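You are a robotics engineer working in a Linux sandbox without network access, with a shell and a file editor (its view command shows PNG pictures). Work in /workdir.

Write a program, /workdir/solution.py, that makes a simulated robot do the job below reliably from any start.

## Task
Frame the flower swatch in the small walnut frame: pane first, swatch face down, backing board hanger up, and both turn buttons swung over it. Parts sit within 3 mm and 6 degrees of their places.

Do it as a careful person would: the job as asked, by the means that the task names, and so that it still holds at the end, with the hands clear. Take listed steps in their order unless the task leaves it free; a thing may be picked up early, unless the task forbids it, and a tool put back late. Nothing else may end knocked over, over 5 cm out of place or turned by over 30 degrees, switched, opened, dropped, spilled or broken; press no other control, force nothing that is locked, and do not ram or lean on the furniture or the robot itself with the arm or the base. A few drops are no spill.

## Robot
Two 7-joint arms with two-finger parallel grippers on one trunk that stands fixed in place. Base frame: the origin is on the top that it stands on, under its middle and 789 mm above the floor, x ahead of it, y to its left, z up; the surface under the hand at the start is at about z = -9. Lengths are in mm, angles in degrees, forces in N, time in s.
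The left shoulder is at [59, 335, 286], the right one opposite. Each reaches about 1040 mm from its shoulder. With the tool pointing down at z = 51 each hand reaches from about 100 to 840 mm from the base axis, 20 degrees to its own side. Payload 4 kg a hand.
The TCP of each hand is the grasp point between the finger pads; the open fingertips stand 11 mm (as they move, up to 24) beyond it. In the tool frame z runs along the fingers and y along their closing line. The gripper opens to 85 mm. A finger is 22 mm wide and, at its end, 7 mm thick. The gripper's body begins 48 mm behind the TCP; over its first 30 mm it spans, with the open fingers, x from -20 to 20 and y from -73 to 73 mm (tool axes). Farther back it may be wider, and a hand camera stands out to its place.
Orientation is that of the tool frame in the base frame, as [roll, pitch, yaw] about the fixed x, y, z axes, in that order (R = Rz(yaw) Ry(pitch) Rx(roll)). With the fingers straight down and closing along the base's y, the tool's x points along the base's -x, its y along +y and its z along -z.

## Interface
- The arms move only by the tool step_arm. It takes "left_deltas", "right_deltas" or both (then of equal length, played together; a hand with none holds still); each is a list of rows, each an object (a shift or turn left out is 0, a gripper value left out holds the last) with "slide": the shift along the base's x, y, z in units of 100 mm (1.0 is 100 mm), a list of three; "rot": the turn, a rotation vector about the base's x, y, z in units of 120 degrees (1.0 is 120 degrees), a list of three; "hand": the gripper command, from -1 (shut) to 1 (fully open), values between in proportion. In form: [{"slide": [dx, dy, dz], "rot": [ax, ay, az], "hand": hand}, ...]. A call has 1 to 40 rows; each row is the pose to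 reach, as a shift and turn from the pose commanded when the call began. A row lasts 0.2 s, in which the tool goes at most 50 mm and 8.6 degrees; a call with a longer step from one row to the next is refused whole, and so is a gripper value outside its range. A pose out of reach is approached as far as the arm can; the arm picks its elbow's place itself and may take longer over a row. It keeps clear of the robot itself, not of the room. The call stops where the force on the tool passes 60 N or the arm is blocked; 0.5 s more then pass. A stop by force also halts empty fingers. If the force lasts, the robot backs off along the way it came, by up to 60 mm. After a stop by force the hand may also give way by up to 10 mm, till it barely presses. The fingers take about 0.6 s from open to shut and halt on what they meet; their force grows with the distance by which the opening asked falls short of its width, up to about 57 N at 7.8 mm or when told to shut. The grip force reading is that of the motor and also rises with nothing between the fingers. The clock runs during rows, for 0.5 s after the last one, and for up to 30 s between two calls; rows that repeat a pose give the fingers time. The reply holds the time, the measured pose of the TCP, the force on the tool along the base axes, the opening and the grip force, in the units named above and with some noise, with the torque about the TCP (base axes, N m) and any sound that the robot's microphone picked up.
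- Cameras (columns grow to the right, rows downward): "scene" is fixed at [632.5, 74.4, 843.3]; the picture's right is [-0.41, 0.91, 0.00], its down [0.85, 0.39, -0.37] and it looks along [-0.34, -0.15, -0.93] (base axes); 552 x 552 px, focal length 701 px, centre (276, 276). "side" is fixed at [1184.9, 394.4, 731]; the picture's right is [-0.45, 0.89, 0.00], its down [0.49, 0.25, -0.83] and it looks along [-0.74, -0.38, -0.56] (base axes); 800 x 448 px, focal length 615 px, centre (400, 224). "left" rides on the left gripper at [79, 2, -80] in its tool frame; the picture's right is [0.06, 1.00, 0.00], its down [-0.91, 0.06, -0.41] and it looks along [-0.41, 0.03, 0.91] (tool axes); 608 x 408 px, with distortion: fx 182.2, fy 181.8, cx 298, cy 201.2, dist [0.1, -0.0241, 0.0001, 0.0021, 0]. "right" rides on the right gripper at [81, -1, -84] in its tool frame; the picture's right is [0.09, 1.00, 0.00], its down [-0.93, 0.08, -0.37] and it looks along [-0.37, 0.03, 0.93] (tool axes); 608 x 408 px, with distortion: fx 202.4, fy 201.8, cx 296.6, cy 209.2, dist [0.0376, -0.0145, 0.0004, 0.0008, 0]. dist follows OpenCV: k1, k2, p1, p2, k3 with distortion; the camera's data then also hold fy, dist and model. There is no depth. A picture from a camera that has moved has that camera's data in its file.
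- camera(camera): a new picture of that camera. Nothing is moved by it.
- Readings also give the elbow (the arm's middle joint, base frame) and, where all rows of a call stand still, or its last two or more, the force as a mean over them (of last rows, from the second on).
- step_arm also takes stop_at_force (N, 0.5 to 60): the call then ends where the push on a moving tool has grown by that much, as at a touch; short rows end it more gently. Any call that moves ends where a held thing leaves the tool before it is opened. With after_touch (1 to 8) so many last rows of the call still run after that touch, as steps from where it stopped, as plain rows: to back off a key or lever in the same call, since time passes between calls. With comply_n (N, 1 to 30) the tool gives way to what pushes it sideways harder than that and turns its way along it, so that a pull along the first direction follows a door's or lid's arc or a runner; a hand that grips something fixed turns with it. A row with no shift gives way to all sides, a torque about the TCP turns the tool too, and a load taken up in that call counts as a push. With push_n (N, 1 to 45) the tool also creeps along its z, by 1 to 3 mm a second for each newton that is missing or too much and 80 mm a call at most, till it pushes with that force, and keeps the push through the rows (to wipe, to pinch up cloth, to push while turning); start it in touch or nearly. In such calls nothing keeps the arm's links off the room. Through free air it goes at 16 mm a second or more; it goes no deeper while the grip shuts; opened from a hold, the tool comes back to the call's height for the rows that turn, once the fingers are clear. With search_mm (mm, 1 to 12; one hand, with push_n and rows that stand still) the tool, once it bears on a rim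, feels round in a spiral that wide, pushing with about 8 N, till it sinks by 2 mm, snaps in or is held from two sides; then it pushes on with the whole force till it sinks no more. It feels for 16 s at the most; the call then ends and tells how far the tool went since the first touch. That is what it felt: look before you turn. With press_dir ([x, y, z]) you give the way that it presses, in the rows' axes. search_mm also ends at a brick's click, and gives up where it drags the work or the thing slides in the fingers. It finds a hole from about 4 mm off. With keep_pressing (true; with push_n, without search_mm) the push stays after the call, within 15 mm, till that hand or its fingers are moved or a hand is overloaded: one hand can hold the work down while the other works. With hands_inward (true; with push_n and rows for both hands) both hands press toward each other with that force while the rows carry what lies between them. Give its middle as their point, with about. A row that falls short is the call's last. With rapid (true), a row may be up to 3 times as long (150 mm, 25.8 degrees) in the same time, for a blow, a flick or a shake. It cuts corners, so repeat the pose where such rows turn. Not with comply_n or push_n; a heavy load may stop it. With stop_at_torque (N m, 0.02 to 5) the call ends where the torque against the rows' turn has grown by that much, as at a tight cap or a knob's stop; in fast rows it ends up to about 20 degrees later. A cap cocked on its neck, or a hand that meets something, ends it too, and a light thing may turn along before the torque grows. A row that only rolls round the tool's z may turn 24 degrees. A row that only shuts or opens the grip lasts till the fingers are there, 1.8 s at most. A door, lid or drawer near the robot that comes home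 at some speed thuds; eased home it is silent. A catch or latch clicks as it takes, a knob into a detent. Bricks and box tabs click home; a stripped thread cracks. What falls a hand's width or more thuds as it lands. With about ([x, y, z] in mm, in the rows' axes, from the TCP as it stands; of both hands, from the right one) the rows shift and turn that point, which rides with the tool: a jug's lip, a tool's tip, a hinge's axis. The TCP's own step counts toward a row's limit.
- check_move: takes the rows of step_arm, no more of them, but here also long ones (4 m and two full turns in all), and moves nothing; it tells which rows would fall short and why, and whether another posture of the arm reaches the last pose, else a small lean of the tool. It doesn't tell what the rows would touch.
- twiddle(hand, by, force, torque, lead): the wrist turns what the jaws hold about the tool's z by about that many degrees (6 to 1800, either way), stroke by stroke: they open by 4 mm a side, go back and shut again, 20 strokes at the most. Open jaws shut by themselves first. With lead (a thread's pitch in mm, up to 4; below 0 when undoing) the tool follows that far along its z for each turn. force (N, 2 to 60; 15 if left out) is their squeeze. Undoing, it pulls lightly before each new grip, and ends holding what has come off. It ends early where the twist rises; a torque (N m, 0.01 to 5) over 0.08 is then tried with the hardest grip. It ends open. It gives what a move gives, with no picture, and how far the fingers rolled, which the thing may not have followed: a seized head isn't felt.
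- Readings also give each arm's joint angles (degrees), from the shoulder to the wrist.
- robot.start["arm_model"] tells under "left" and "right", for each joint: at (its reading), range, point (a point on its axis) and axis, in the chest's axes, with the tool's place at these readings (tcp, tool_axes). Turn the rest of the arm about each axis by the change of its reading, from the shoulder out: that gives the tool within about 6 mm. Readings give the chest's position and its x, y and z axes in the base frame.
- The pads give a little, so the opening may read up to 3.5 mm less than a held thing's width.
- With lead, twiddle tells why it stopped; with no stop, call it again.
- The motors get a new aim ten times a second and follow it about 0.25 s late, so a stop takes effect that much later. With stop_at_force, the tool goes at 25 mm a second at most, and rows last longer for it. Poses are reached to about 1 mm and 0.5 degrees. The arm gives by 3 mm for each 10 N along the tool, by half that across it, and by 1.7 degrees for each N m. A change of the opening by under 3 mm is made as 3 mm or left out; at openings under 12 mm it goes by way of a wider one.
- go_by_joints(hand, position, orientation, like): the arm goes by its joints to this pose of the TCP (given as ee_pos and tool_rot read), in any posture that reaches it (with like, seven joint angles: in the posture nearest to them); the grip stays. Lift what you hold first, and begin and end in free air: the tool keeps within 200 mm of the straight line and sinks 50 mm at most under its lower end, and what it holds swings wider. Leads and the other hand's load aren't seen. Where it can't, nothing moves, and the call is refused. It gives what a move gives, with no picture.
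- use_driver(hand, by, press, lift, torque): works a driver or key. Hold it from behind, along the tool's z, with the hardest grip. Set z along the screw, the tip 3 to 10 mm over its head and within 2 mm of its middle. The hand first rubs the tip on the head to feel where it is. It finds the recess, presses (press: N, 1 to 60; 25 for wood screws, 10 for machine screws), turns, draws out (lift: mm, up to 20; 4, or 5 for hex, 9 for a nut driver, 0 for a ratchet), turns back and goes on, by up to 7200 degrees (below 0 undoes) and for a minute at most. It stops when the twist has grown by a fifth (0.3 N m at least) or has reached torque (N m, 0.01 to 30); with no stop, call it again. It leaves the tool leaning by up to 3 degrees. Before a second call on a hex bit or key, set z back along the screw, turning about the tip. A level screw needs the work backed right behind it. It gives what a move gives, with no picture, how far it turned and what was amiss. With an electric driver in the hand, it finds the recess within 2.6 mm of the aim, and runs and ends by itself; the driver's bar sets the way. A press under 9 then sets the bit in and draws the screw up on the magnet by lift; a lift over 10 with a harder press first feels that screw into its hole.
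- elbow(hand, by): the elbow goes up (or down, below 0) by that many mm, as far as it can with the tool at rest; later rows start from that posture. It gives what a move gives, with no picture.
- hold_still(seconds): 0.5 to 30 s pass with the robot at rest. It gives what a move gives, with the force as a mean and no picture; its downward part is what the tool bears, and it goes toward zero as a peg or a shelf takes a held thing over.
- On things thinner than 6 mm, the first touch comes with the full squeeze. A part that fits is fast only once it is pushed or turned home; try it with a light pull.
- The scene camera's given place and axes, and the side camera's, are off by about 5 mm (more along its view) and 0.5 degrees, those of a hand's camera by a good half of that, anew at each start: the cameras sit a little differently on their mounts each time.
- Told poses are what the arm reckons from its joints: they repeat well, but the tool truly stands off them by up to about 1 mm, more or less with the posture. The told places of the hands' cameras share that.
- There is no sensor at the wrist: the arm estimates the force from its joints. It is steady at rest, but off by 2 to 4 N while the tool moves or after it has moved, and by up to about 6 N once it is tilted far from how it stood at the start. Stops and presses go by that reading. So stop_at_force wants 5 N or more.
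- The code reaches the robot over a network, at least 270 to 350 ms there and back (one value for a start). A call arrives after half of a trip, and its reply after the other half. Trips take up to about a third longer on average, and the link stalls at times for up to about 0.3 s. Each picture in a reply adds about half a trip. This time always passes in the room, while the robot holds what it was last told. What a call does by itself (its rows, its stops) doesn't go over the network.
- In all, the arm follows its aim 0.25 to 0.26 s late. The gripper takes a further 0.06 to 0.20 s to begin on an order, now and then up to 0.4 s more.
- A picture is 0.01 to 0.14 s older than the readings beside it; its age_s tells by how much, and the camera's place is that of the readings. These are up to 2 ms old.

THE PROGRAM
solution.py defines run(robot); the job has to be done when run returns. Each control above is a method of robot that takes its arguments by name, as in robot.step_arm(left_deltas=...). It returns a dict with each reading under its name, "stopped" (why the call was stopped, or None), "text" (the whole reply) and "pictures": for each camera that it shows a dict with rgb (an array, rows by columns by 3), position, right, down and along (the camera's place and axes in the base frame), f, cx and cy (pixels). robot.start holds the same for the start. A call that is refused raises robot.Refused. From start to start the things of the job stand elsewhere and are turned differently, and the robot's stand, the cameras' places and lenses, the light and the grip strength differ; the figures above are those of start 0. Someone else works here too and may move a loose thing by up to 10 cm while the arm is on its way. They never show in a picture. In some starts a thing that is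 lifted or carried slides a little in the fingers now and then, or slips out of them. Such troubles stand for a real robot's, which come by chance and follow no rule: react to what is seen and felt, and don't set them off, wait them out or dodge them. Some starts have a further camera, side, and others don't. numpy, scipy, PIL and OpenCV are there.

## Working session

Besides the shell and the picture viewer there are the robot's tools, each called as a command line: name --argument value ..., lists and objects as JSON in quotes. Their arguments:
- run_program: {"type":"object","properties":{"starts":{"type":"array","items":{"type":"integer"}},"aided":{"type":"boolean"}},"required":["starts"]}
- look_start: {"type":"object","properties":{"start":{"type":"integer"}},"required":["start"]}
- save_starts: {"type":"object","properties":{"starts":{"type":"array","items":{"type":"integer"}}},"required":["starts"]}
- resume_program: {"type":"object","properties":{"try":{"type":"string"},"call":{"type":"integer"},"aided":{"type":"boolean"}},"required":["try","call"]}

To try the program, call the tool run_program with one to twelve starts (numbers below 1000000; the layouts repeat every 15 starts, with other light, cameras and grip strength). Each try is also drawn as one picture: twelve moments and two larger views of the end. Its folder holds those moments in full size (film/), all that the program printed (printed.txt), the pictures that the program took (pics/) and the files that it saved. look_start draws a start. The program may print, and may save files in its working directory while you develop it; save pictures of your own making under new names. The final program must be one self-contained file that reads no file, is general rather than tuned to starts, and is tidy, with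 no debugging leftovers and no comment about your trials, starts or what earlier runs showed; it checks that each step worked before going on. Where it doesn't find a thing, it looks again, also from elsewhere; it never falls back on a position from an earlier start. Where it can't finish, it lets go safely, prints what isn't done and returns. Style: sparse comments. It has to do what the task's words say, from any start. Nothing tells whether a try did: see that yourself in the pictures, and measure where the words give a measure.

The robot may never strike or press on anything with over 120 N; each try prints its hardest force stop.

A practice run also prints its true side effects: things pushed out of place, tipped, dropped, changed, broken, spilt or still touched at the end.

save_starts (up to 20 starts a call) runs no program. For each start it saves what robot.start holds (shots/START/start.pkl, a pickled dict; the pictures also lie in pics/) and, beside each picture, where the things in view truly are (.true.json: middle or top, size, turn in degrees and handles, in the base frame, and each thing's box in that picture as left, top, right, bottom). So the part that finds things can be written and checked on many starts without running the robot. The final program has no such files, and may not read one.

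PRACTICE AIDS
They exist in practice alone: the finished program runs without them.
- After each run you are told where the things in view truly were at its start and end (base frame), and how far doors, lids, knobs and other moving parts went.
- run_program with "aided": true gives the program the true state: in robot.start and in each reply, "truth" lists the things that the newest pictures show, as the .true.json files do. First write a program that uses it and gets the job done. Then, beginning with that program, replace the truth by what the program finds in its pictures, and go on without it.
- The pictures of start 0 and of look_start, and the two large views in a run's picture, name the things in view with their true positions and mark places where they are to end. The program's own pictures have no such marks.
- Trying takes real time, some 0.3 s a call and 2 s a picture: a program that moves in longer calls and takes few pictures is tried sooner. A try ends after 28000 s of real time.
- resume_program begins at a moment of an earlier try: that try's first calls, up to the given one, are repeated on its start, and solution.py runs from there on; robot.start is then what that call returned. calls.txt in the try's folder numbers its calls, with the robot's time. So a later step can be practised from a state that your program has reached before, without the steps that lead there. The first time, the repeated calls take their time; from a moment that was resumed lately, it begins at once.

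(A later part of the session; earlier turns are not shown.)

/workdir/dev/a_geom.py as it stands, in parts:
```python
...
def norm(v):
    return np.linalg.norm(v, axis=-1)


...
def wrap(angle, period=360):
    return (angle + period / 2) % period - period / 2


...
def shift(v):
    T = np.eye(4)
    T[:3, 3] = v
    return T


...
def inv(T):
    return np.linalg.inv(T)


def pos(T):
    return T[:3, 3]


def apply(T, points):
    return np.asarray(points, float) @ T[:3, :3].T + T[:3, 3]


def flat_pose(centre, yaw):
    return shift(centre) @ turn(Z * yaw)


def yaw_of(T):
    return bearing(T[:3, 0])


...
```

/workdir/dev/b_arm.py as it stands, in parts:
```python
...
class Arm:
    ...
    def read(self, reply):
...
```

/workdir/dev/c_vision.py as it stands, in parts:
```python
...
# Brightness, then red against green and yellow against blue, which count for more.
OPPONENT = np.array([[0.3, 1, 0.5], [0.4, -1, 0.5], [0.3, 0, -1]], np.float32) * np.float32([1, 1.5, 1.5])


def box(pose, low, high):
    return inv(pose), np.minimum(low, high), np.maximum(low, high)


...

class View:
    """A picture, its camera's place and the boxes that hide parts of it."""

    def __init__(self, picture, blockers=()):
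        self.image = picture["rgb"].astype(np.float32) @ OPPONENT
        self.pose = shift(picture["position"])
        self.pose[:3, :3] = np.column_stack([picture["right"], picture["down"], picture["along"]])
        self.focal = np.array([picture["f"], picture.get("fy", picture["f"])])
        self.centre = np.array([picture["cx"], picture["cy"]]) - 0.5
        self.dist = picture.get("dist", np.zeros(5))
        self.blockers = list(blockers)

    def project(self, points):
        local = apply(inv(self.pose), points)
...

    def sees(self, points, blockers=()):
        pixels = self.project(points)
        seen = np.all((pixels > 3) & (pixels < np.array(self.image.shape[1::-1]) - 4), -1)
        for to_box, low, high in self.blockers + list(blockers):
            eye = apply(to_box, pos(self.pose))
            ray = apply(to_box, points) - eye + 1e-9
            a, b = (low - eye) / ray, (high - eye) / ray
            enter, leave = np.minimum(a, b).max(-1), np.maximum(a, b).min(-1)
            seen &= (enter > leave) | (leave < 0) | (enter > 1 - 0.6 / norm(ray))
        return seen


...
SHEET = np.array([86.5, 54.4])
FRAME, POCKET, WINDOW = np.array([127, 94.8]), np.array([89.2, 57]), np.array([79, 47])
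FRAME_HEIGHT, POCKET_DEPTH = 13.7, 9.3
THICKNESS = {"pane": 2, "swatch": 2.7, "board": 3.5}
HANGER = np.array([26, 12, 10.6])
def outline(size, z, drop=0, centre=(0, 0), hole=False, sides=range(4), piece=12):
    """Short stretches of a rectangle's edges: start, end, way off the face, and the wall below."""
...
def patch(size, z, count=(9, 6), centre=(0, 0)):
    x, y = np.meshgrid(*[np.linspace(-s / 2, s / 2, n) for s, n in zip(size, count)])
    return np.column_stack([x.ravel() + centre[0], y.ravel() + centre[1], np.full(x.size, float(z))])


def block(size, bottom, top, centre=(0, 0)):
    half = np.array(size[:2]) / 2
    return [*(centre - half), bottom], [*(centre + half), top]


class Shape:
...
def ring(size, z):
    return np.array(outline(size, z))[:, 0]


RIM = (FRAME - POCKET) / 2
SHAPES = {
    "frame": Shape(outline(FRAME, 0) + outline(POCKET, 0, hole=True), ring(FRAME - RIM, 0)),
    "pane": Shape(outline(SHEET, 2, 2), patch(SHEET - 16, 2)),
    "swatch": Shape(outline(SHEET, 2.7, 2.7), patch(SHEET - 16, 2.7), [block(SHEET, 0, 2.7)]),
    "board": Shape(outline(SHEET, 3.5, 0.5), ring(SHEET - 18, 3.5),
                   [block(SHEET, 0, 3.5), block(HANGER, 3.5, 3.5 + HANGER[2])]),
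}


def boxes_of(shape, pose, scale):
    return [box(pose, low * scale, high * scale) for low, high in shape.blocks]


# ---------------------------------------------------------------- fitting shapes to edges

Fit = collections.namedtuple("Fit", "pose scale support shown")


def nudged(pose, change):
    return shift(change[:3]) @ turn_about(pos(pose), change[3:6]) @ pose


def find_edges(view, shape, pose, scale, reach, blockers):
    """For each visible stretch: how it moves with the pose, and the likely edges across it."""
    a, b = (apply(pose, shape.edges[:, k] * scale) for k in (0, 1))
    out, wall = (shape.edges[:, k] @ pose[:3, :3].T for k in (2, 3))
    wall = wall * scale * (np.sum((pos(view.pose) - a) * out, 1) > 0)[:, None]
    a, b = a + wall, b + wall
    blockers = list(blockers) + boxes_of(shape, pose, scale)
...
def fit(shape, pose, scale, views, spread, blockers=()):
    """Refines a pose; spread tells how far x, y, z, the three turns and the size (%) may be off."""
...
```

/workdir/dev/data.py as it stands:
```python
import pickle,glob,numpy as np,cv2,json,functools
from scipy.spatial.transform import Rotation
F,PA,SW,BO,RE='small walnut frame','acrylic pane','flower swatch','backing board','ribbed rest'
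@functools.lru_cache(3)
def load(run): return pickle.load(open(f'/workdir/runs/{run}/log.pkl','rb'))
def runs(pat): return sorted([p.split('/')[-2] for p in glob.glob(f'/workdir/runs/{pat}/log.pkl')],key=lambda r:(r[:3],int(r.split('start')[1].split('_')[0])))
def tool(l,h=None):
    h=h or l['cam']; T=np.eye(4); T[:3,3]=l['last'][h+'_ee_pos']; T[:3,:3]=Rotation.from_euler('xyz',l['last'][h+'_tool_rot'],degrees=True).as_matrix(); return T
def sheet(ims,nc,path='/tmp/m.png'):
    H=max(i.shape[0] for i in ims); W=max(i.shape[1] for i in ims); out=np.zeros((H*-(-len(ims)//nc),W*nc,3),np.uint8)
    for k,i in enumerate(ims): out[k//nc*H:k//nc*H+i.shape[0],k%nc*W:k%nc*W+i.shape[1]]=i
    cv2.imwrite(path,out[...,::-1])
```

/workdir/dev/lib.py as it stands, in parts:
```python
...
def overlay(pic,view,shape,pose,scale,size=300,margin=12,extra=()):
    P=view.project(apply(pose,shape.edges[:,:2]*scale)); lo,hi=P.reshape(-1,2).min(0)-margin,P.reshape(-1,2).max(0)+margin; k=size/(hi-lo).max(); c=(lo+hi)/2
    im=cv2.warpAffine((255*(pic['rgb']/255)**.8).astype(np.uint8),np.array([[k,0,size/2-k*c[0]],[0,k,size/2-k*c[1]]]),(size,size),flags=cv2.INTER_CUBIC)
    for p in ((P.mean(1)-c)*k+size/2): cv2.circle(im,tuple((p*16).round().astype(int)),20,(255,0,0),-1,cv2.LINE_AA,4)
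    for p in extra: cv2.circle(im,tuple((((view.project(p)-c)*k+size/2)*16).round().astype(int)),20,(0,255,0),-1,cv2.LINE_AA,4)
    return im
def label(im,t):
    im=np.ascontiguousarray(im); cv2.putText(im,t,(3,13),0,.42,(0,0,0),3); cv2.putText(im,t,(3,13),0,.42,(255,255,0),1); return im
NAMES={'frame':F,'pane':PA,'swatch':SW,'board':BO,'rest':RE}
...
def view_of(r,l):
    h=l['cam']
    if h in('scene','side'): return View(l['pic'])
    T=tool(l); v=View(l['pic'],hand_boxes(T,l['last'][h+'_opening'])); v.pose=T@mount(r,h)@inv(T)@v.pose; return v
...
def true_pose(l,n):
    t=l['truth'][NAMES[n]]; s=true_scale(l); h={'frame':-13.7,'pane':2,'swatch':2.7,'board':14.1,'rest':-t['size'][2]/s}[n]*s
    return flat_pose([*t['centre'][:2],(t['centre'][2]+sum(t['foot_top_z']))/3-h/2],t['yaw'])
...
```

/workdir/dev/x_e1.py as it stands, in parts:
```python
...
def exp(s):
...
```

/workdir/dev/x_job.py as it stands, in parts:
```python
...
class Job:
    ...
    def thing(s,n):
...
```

View /tmp/a.png

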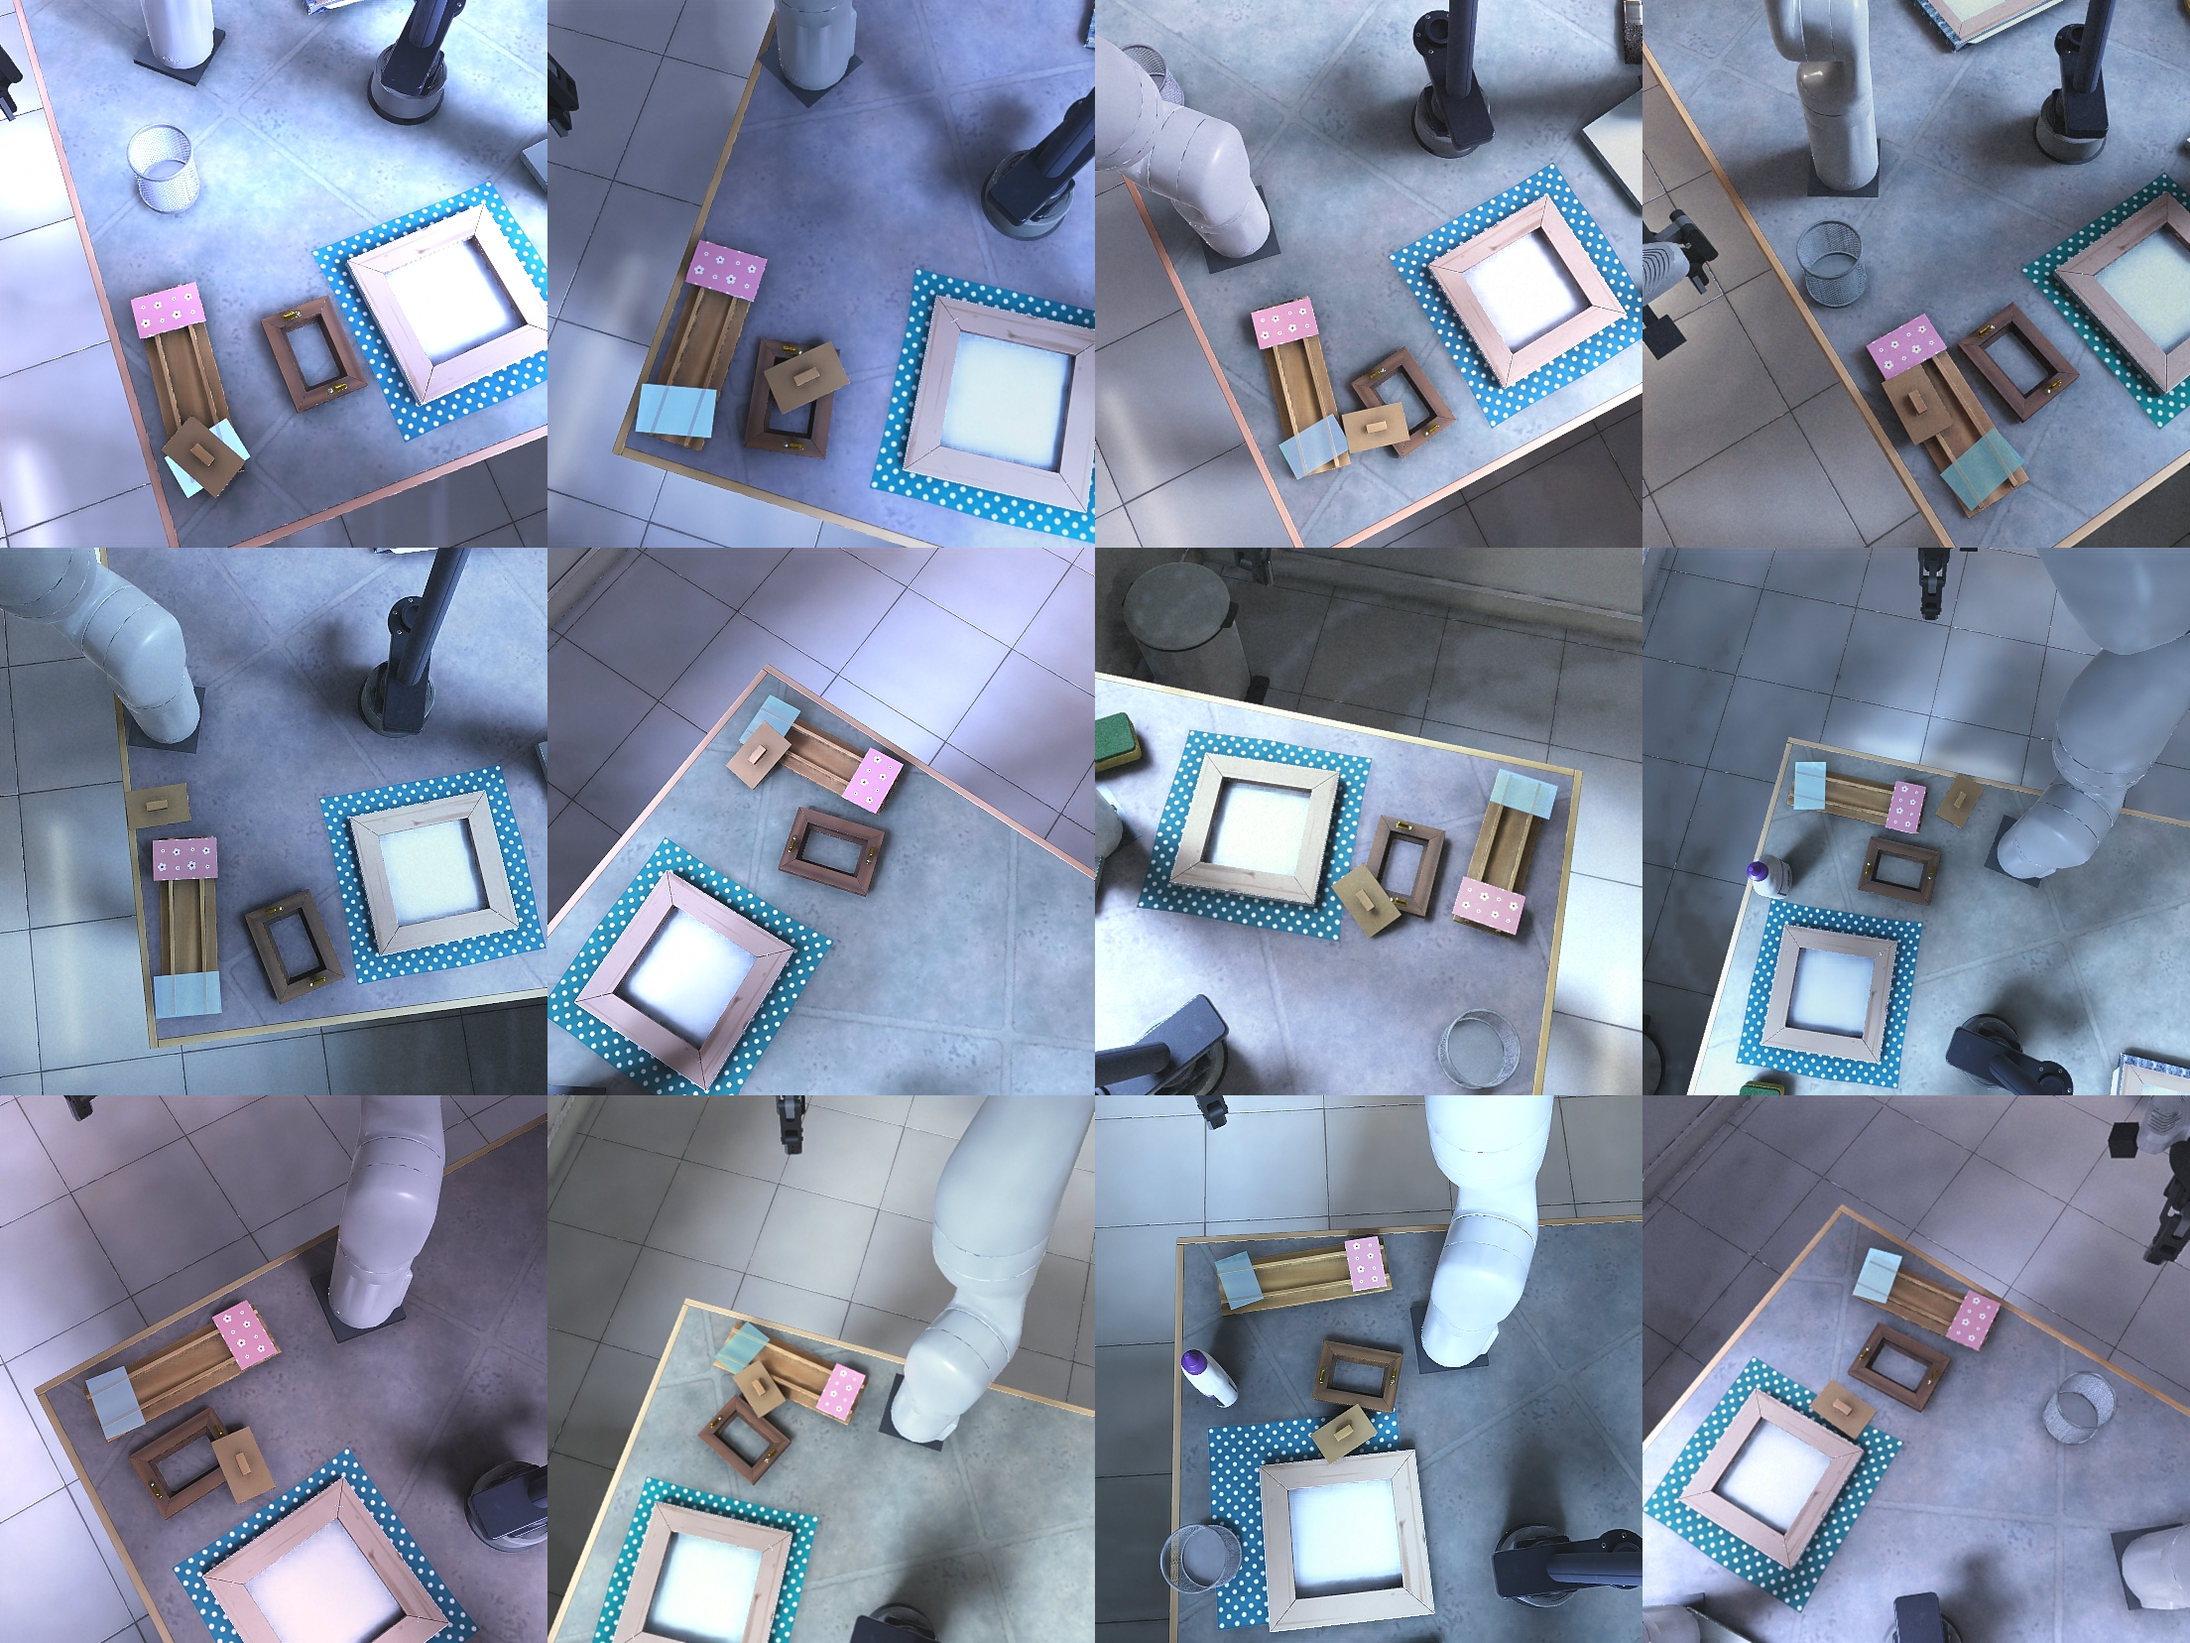

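View /tmp/m.png

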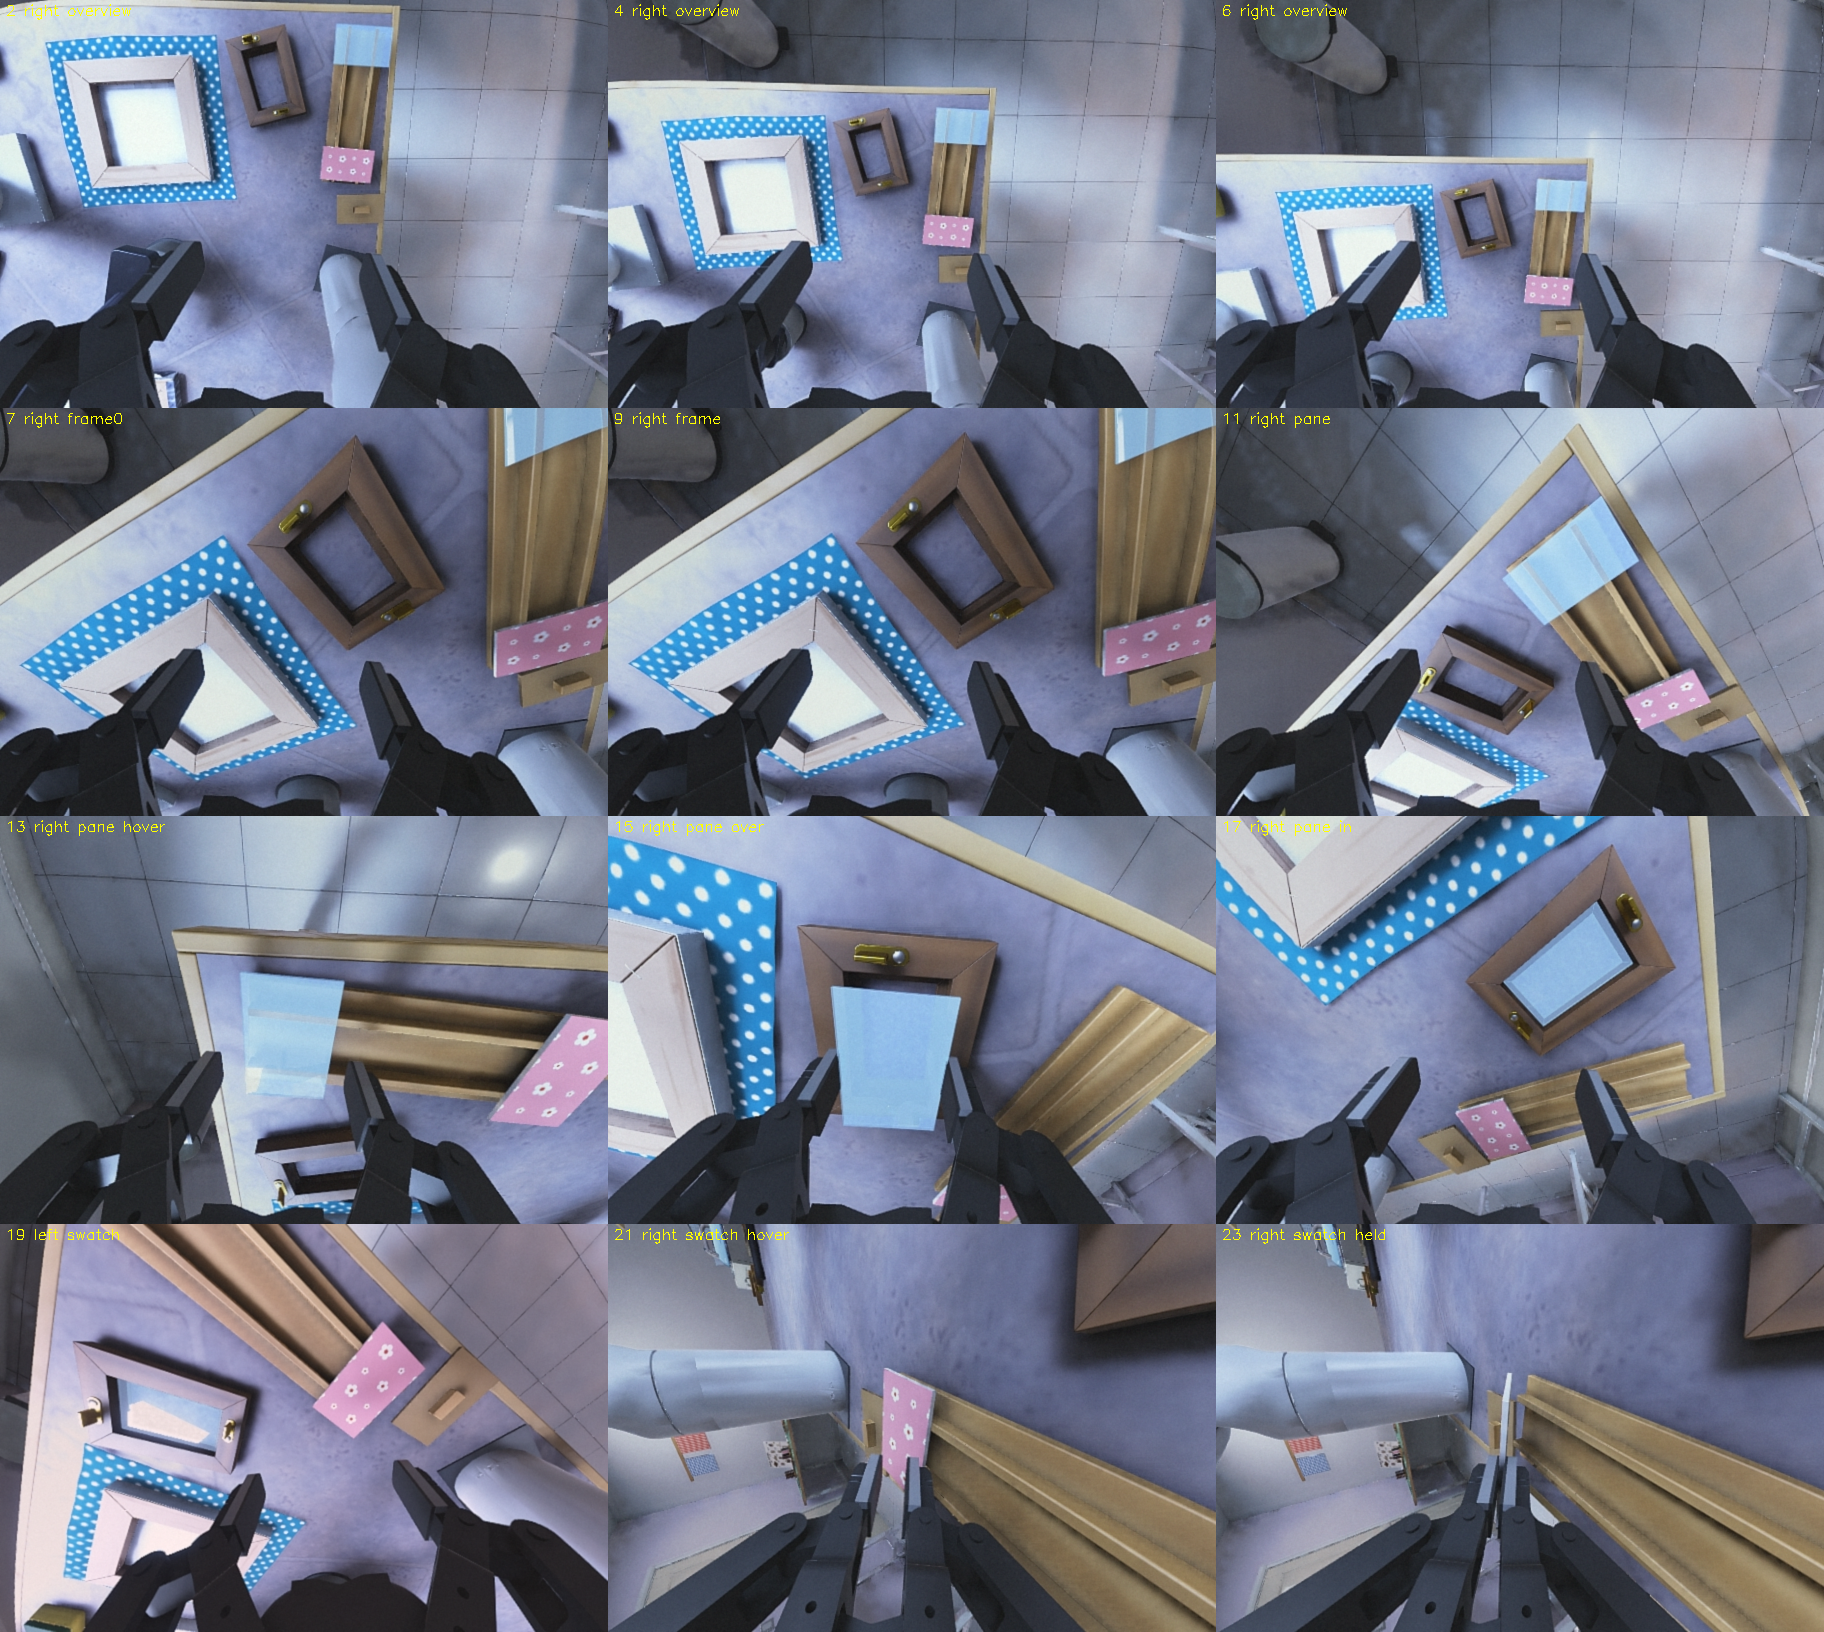

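```bash
cd /workdir/dev; python - <<'E'
import re
s=open('c_vision.py').read()
s=s.replace('''class View:
    """A picture, its camera's place and the boxes that hide parts of it."""

    def __init__(self, picture, blockers=()):
        self.image = picture["rgb"].astype(np.float32) @ OPPONENT
''','''def tones(colours):
    """Redness, yellowness and lightness on a log scale, where a colour cast is a mere offset."""
    return np.log(np.maximum(colours @ inv(OPPONENT), 0) + 12) @ TONES


class View:
    """A picture, its camera's place and the boxes that hide parts of it."""

    def __init__(self, picture, blockers=()):
        self.image = picture["rgb"].astype(np.float32) @ OPPONENT
        sample = tones(self.image[::4, ::4].reshape(-1, 3))
        self.cast = np.median(sample[sample[:, 2] >= min(4.3, np.median(sample[:, 2]))], 0)
''')
s=s.replace('''* np.float32([1, 1.5, 1.5])
''','''* np.float32([1, 1.5, 1.5])
TONES = np.array([[1, 0.5, 1 / 3], [-1, 0.5, 1 / 3], [0, -1, 1 / 3]], np.float32)
''')
s=s.replace('''    def sees(self, points, blockers=()):''','''    def tones(self, points):
        return tones(self.colours(points)) - self.cast

    def sees(self, points, blockers=()):''')
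a=s.index('RIM = (FRAME'); b=s.index('def boxes_of')
s=s[:a]+'''SHAPES = {
    "frame": Shape(outline(FRAME, 0) + outline(POCKET, 0, hole=True), ring(FRAME - RIM, 0),
                   [block(FRAME * (1 - out ** 2) + RIM * out ** 2, -FRAME_HEIGHT, 0, out * (FRAME - RIM) / 2)
                    for out in SIDES[:, :2]]),
    "pane": Shape(outline(SHEET, 2, 2), patch(SHEET - 16, 2, (6, 4))),
    "swatch": Shape(outline(SHEET, 2.7, 2.7), patch(SHEET - 16, 2.7, (6, 4)), [block(SHEET, 0, 2.7)]),
    "board": Shape(outline(SHEET, 3.5, 0.5), ring(SHEET - 18, 3.5),
                   [block(SHEET, 0, 3.5), block(HANGER, 3.5, 3.5 + HANGER[2])]),
    "rest": Shape(outline(REST, -RIB_HEIGHT, 2, sides=(1, 3)), patch(REST[:2] - 14, -5, (12, 4)),
                  [block(REST, -REST[2], -RIB_HEIGHT)]
                  + [block((REST[0] + 60, 5.5), -RIB_HEIGHT, 0, (0, y)) for y in (-RIB_OFFSET, RIB_OFFSET)]),
}
# Mean and spread of the tones that a thing shows against the room.
LOOKS = {
    "frame": [((0.2, 0.24, -0.35), (0.1, 0.12, 0.4))],
    "pane": [((-0.16, -0.06, 0.25), (0.08, 0.1, 0.35))],
    "swatch": [((0.25, 0.03, 0.28), (0.11, 0.09, 0.3)), ((0.04, 0.1, 0.5), (0.05, 0.08, 0.2))],
    "board": [((0.16, 0.32, 0), (0.07, 0.1, 0.35))],
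    "rest": [((0.2, 0.38, -0.16), (0.09, 0.13, 0.4))],
}


def likeness(looks, seen):
    return np.max([np.exp(-np.sum(((seen - np.float32(mean)) / np.float32(spread)) ** 2, -1) / 6)
                   for mean, spread in looks], 0)


'''+s[b:]
s=s.replace('''FRAME, POCKET, WINDOW = np.array([127, 94.8]), np.array([89.2, 57]), np.array([79, 47])
FRAME_HEIGHT, POCKET_DEPTH = 13.7, 9.3
''','''FRAME, POCKET = np.array([127, 94.8]), np.array([89.2, 57])
FRAME_HEIGHT, POCKET_DEPTH, RIM = 13.7, 9.3, 18.9
REST, RIB_HEIGHT, RIB_OFFSET = np.array([230, 80, 16]), 11, 22
SIDES = np.array([X, Y, -X, -Y])
''')
s+='''

# ---------------------------------------------------------------- searching

CELL = 2.5


def level_grid(centre, radius, cell=CELL):
    count = 2 * int(radius / cell) + 1
    return patch([(count - 1) * cell] * 2, 0, (count, count)).reshape(count, count, 3) + centre


def spot(name, view, centre, radius, scales, count=4):
    """The likeliest poses and scales of a thing that lies about level within radius of centre."""
    shape = SHAPES[name]
    middles = shape.edges[:, :2, :2].mean(1)
    axes = np.abs(shape.edges[:, 2]).argmax(1)
    margin = int(np.abs(middles).max() * max(scales) / CELL) + 2
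    grid = level_grid(centre + Z * shape.edges[0, 0, 2], radius + margin * CELL)
    layers = np.dstack([view.colours(grid), likeness(LOOKS[name], view.tones(grid)) * view.sees(grid)])
    size, half, found = len(grid), len(grid) // 2, []

    def gathered(maps, points):
        corners = np.round(points[:, :2] / CELL).astype(int) + margin
        return sum(m[y:y + size - 2 * margin, x:x + size - 2 * margin] for m, (x, y) in zip(maps, corners)) / len(points)

    for yaw in range(0, 180, 4):
        turned = cv2.warpAffine(layers, cv2.getRotationMatrix2D((half, half), yaw, 1), (size, size))
        colours, like = turned[..., :3].copy(), cv2.blur(turned[..., 3], (3, 3))
        slopes = [cv2.blur(cv2.Sobel(colours, -1, x, y, scale=1 / 4), (1 + 4 * y, 1 + 4 * x)) ** 2 @ np.ones(3, np.float32)
                  for x, y in ((1, 0), (0, 1))]
        clutter = cv2.blur(slopes[0] + slopes[1], (7, 7)) + 200
        edges = [cv2.GaussianBlur(cv2.dilate(slope / (slope + clutter), None), (3, 3), 0) for slope in slopes]
        for scale in scales:
            score = (gathered([edges[axis] for axis in axes], middles * scale) ** 2
                     * (0.1 + gathered(itertools.repeat(like), shape.face * scale)))
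            rows, columns = np.nonzero((score == cv2.dilate(score, np.ones((15, 15)))) & (score > 0.02))
            found += [(score[r, c], yaw, scale, c + margin - half, r + margin - half) for r, c in zip(rows, columns)]
    picks = []
    for score, yaw, scale, x, y in sorted(found, reverse=True)[:600]:
        pose = flat_pose(centre, yaw) @ shift([x * CELL, y * CELL, 0])
        if all(norm(pos(pose) - pos(other)) > 14 or abs(wrap(yaw - yaw_of(other), 180)) > 18 for other, _, _ in picks):
            picks.append((pose, scale, score))
        if len(picks) == count:
            break
    return picks
'''
open('c_vision.py','w').write(s)
E
cat > /tmp/t1.py <<'E'
import sys,time; sys.path.insert(0,'/workdir/dev')
exec(open('/workdir/dev/lib.py').read())
for r in runs('00[67]*'):
    L=load(r); l=L[0]; v=view_of(r,l); o=f'{r:12}'
    for n in NAMES:
        t=time.time(); P=true_pose(l,n)
        c=spot(n,v,np.array([380,-130,8]),430,(.94,.99,1.04))
        ok=[k for k,(p,s,sc) in enumerate(c) if norm((pos(p)-pos(P))[:2])<(14 if n!='rest' else 40) and abs(wrap(yaw_of(p)-yaw_of(P),180))<8]
        bad=[sc for k,(p,s,sc) in enumerate(c) if k not in ok]
        o+=f' | {n} '+(f'#{ok[0]} {c[ok[0]][2]:.2f}' if ok else 'MISS   ')+f'/{max(bad+[0]):.2f}'
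    print(o,round(time.time()-t,1))
E
python /tmp/t1.py
```

```text
006_start3   | frame #0 0.44/0.20 | pane #0 0.45/0.25 | swatch #0 0.50/0.23 | board #0 0.55/0.24 | rest #0 0.24/0.23 0.7
006_start14  | frame #0 0.35/0.17 | pane #0 0.57/0.22 | swatch #0 0.56/0.26 | board #0 0.58/0.27 | rest #0 0.34/0.23 0.7
006_start76  | frame #0 0.41/0.22 | pane #0 0.65/0.24 | swatch #0 0.54/0.26 | board #0 0.58/0.27 | rest #0 0.24/0.22 0.7
007_start0   | frame #0 0.39/0.20 | pane MISS   /0.23 | swatch #0 0.47/0.22 | board #0 0.26/0.18 | rest #0 0.32/0.00 0.8
007_start2   | frame #0 0.26/0.23 | pane #0 0.58/0.23 | swatch #0 0.48/0.23 | board #0 0.46/0.19 | rest #0 0.27/0.25 0.7
007_start4   | frame #0 0.30/0.18 | pane #0 0.49/0.24 | swatch #0 0.55/0.23 | board #0 0.59/0.24 | rest #0 0.27/0.16 0.8
007_start5   | frame #0 0.46/0.26 | pane #0 0.49/0.24 | swatch #0 0.55/0.24 | board #0 0.37/0.22 | rest MISS   /0.30 0.8
007_start6   | frame #0 0.36/0.25 | pane #0 0.59/0.26 | swatch #0 0.52/0.25 | board #0 0.51/0.25 | rest #0 0.25/0.24 0.8
007_start7   | frame #0 0.42/0.17 | pane #2 0.24/0.26 | swatch #0 0.60/0.27 | board #0 0.61/0.32 | rest #0 0.21/0.18 0.8
007_start8   | frame #0 0.34/0.20 | pane #0 0.61/0.24 | swatch #0 0.61/0.28 | board #0 0.54/0.28 | rest #0 0.25/0.14 0.7
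007_start9   | frame #0 0.35/0.17 | pane #0 0.62/0.31 | swatch #0 0.57/0.24 | board #0 0.45/0.28 | rest #0 0.27/0.21 0.8
007_start12  | frame #0 0.29/0.19 | pane #0 0.62/0.26 | swatch #0 0.55/0.25 | board #0 0.62/0.28 | rest #0 0.35/0.00 0.8
007_start13  | frame #0 0.42/0.22 | pane #0 0.47/0.23 | swatch #0 0.55/0.28 | board #0 0.57/0.27 | rest #0 0.23/0.21 0.7
007_start14  | frame #0 0.35/0.17 | pane #0 0.57/0.22 | swatch #0 0.56/0.26 | board #0 0.58/0.27 | rest #0 0.34/0.23 0.7
007_start76  | frame #0 0.41/0.22 | pane #0 0.65/0.24 | swatch #0 0.54/0.26 | board #0 0.58/0.27 | rest #0 0.24/0.22 0.7
```

```bash
cd /workdir/dev; cat >> c_vision.py <<'E'


def resemblance(name, found, views, blockers=(), looks=None):
    """How much the visible part of a fitted face has the colour of the thing."""
    face = apply(found.pose, SHAPES[name].face * found.scale)
    seen = np.concatenate([view.tones(face)[view.sees(face, blockers)] for view in views])
    return likeness(looks or LOOKS[name], seen).mean() if len(seen) else 0
E
cat > /tmp/t2.py <<'E'
import sys,time; sys.path.insert(0,'/workdir/dev')
exec(open('/workdir/dev/lib.py').read())
ims=[]
for r in runs('00[67]*'):
    L=load(r); l=L[0]; v=view_of(r,l); o=f'{r:12}'; bl=[]
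    for n in ['board','swatch','pane','frame','rest']:
        P=true_pose(l,n)
        c=[fit(SHAPES[n],p,s,[v],[3,3,0,4*(n=='board'),4*(n=='board'),3,3],bl) for p,s,_ in spot(n,v,np.array([380,-130,8]),430,(.94,.99,1.04),5)]
        c=[(f,resemblance(n,f,[v],bl)) for f in c]; c.sort(key=lambda x:-x[0].support**2*(x[1]+.1))
        ok=[k for k,(f,_) in enumerate(c) if norm((pos(f.pose)-pos(P))[:2])<(14 if n!='rest' else 60) and abs(wrap(yaw_of(f.pose)-yaw_of(P),180))<8]
        bad=[x for k,x in enumerate(c) if k not in ok]
        fm=lambda x:f'{x[0].support:.2f},{x[1]:.2f}'
        o+=f' | {n} '+(f'#{ok[0]} {fm(c[ok[0]])}' if ok else 'MISS        ')+' / '+(fm(bad[0]) if bad else '')
        if bad and bad[0][0].support**2*bad[0][1]>.25: ims.append(label(overlay(l['pic'],v,SHAPES[n],bad[0][0].pose,bad[0][0].scale,160),n+fm(bad[0])))
        if ok and n in('board','swatch','pane'): f=c[ok[0]][0]; bl=bl+[box(f.pose,*np.multiply(block(SHEET+3,0,3),f.scale))]
    print(o)
sheet(ims[:50],10)
E
python /tmp/t2.py
```

```text
006_start3   | board #0 0.88,0.94 / 1.00,0.35 | swatch #0 1.00,0.84 / 0.54,0.67 | pane #0 0.88,0.79 / 0.67,0.63 | frame #0 0.89,0.82 / 0.40,0.57 | rest #0 0.94,0.69 / 
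006_start14  | board #0 0.97,0.96 / 0.65,0.48 | swatch #0 1.00,0.87 / 0.56,0.72 | pane #0 1.00,0.86 / 0.55,0.52 | frame #0 0.81,0.77 / 0.50,0.53 | rest #0 0.92,0.90 / 
006_start76  | board #0 0.99,0.99 / 0.76,0.68 | swatch #0 0.99,0.89 / 0.46,0.75 | pane #0 0.99,0.97 / 0.87,0.51 | frame #0 0.80,0.87 / 0.45,0.58 | rest #0 0.88,0.94 / 
007_start0   | board #0 0.98,0.43 / 0.57,0.53 | swatch #0 0.98,0.69 / 0.47,0.47 | pane MISS         / 0.56,0.54 | frame #0 0.77,0.74 / 0.30,0.44 | rest #0 0.81,0.57 / 
007_start2   | board #0 0.99,0.76 / 0.74,0.45 | swatch #0 0.99,0.73 / 0.73,0.59 | pane #0 1.00,0.83 / 0.73,0.53 | frame #0 0.90,0.74 / 0.46,0.67 | rest #0 0.96,0.76 / 0.74,0.71
007_start4   | board #0 0.99,0.89 / 0.75,0.56 | swatch #0 1.00,0.84 / 0.55,0.76 | pane #0 0.98,0.78 / 0.61,0.68 | frame #0 0.94,0.80 / 0.60,0.63 | rest #0 0.98,0.78 / 0.23,0.36
007_start5   | board #0 0.98,0.66 / 0.70,0.61 | swatch #0 1.00,0.85 / 0.77,0.83 | pane #0 0.95,0.78 / 0.68,0.36 | frame #0 0.81,0.85 / 0.39,0.68 | rest MISS         / 0.72,0.50
007_start6   | board #0 0.97,0.87 / 0.76,0.69 | swatch #0 0.99,0.82 / 0.70,0.59 | pane #0 1.00,0.94 / 0.66,0.80 | frame #0 0.90,0.85 / 0.60,0.59 | rest #0 0.97,0.86 / 0.73,0.69
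007_start7   | board #0 0.96,0.97 / 0.81,0.75 | swatch #0 0.99,0.93 / 0.58,0.66 | pane #0 0.97,0.90 / 0.81,0.50 | frame #0 0.84,0.84 / 0.40,0.48 | rest #0 0.99,0.86 / 0.67,0.51
007_start8   | board #0 0.98,0.91 / 0.76,0.84 | swatch #0 0.99,0.94 / 0.55,0.81 | pane #0 0.90,0.96 / 0.75,0.40 | frame #0 0.86,0.77 / 0.35,0.63 | rest #0 0.96,0.75 / 0.34,0.35
007_start9   | board #0 0.90,0.82 / 0.77,0.66 | swatch #0 0.99,0.86 / 0.61,0.52 | pane #0 0.99,0.96 / 0.63,0.61 | frame #0 0.86,0.88 / 0.48,0.59 | rest #0 0.94,0.94 / 0.72,0.72
007_start12  | board #0 0.99,0.97 / 0.77,0.62 | swatch #0 1.00,0.90 / 0.44,0.84 | pane #0 1.00,0.93 / 0.62,0.81 | frame #0 0.86,0.85 / 0.43,0.54 | rest #0 0.87,0.95 / 
007_start13  | board #0 0.97,0.95 / 0.78,0.45 | swatch #0 1.00,0.91 / 0.57,0.63 | pane #0 0.98,0.82 / 0.72,0.43 | frame #0 0.79,0.81 / 0.58,0.53 | rest #0 0.92,0.80 / 
007_start14  | board #0 0.97,0.96 / 0.65,0.48 | swatch #0 1.00,0.87 / 0.56,0.72 | pane #0 1.00,0.86 / 0.55,0.52 | frame #0 0.81,0.77 / 0.50,0.53 | rest #0 0.92,0.90 / 
007_start76  | board #0 0.99,0.99 / 0.76,0.68 | swatch #0 0.99,0.89 / 0.46,0.75 | pane #0 0.99,0.97 / 0.87,0.51 | frame #0 0.80,0.87 / 0.45,0.58 | rest #0 0.88,0.94 / 
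```

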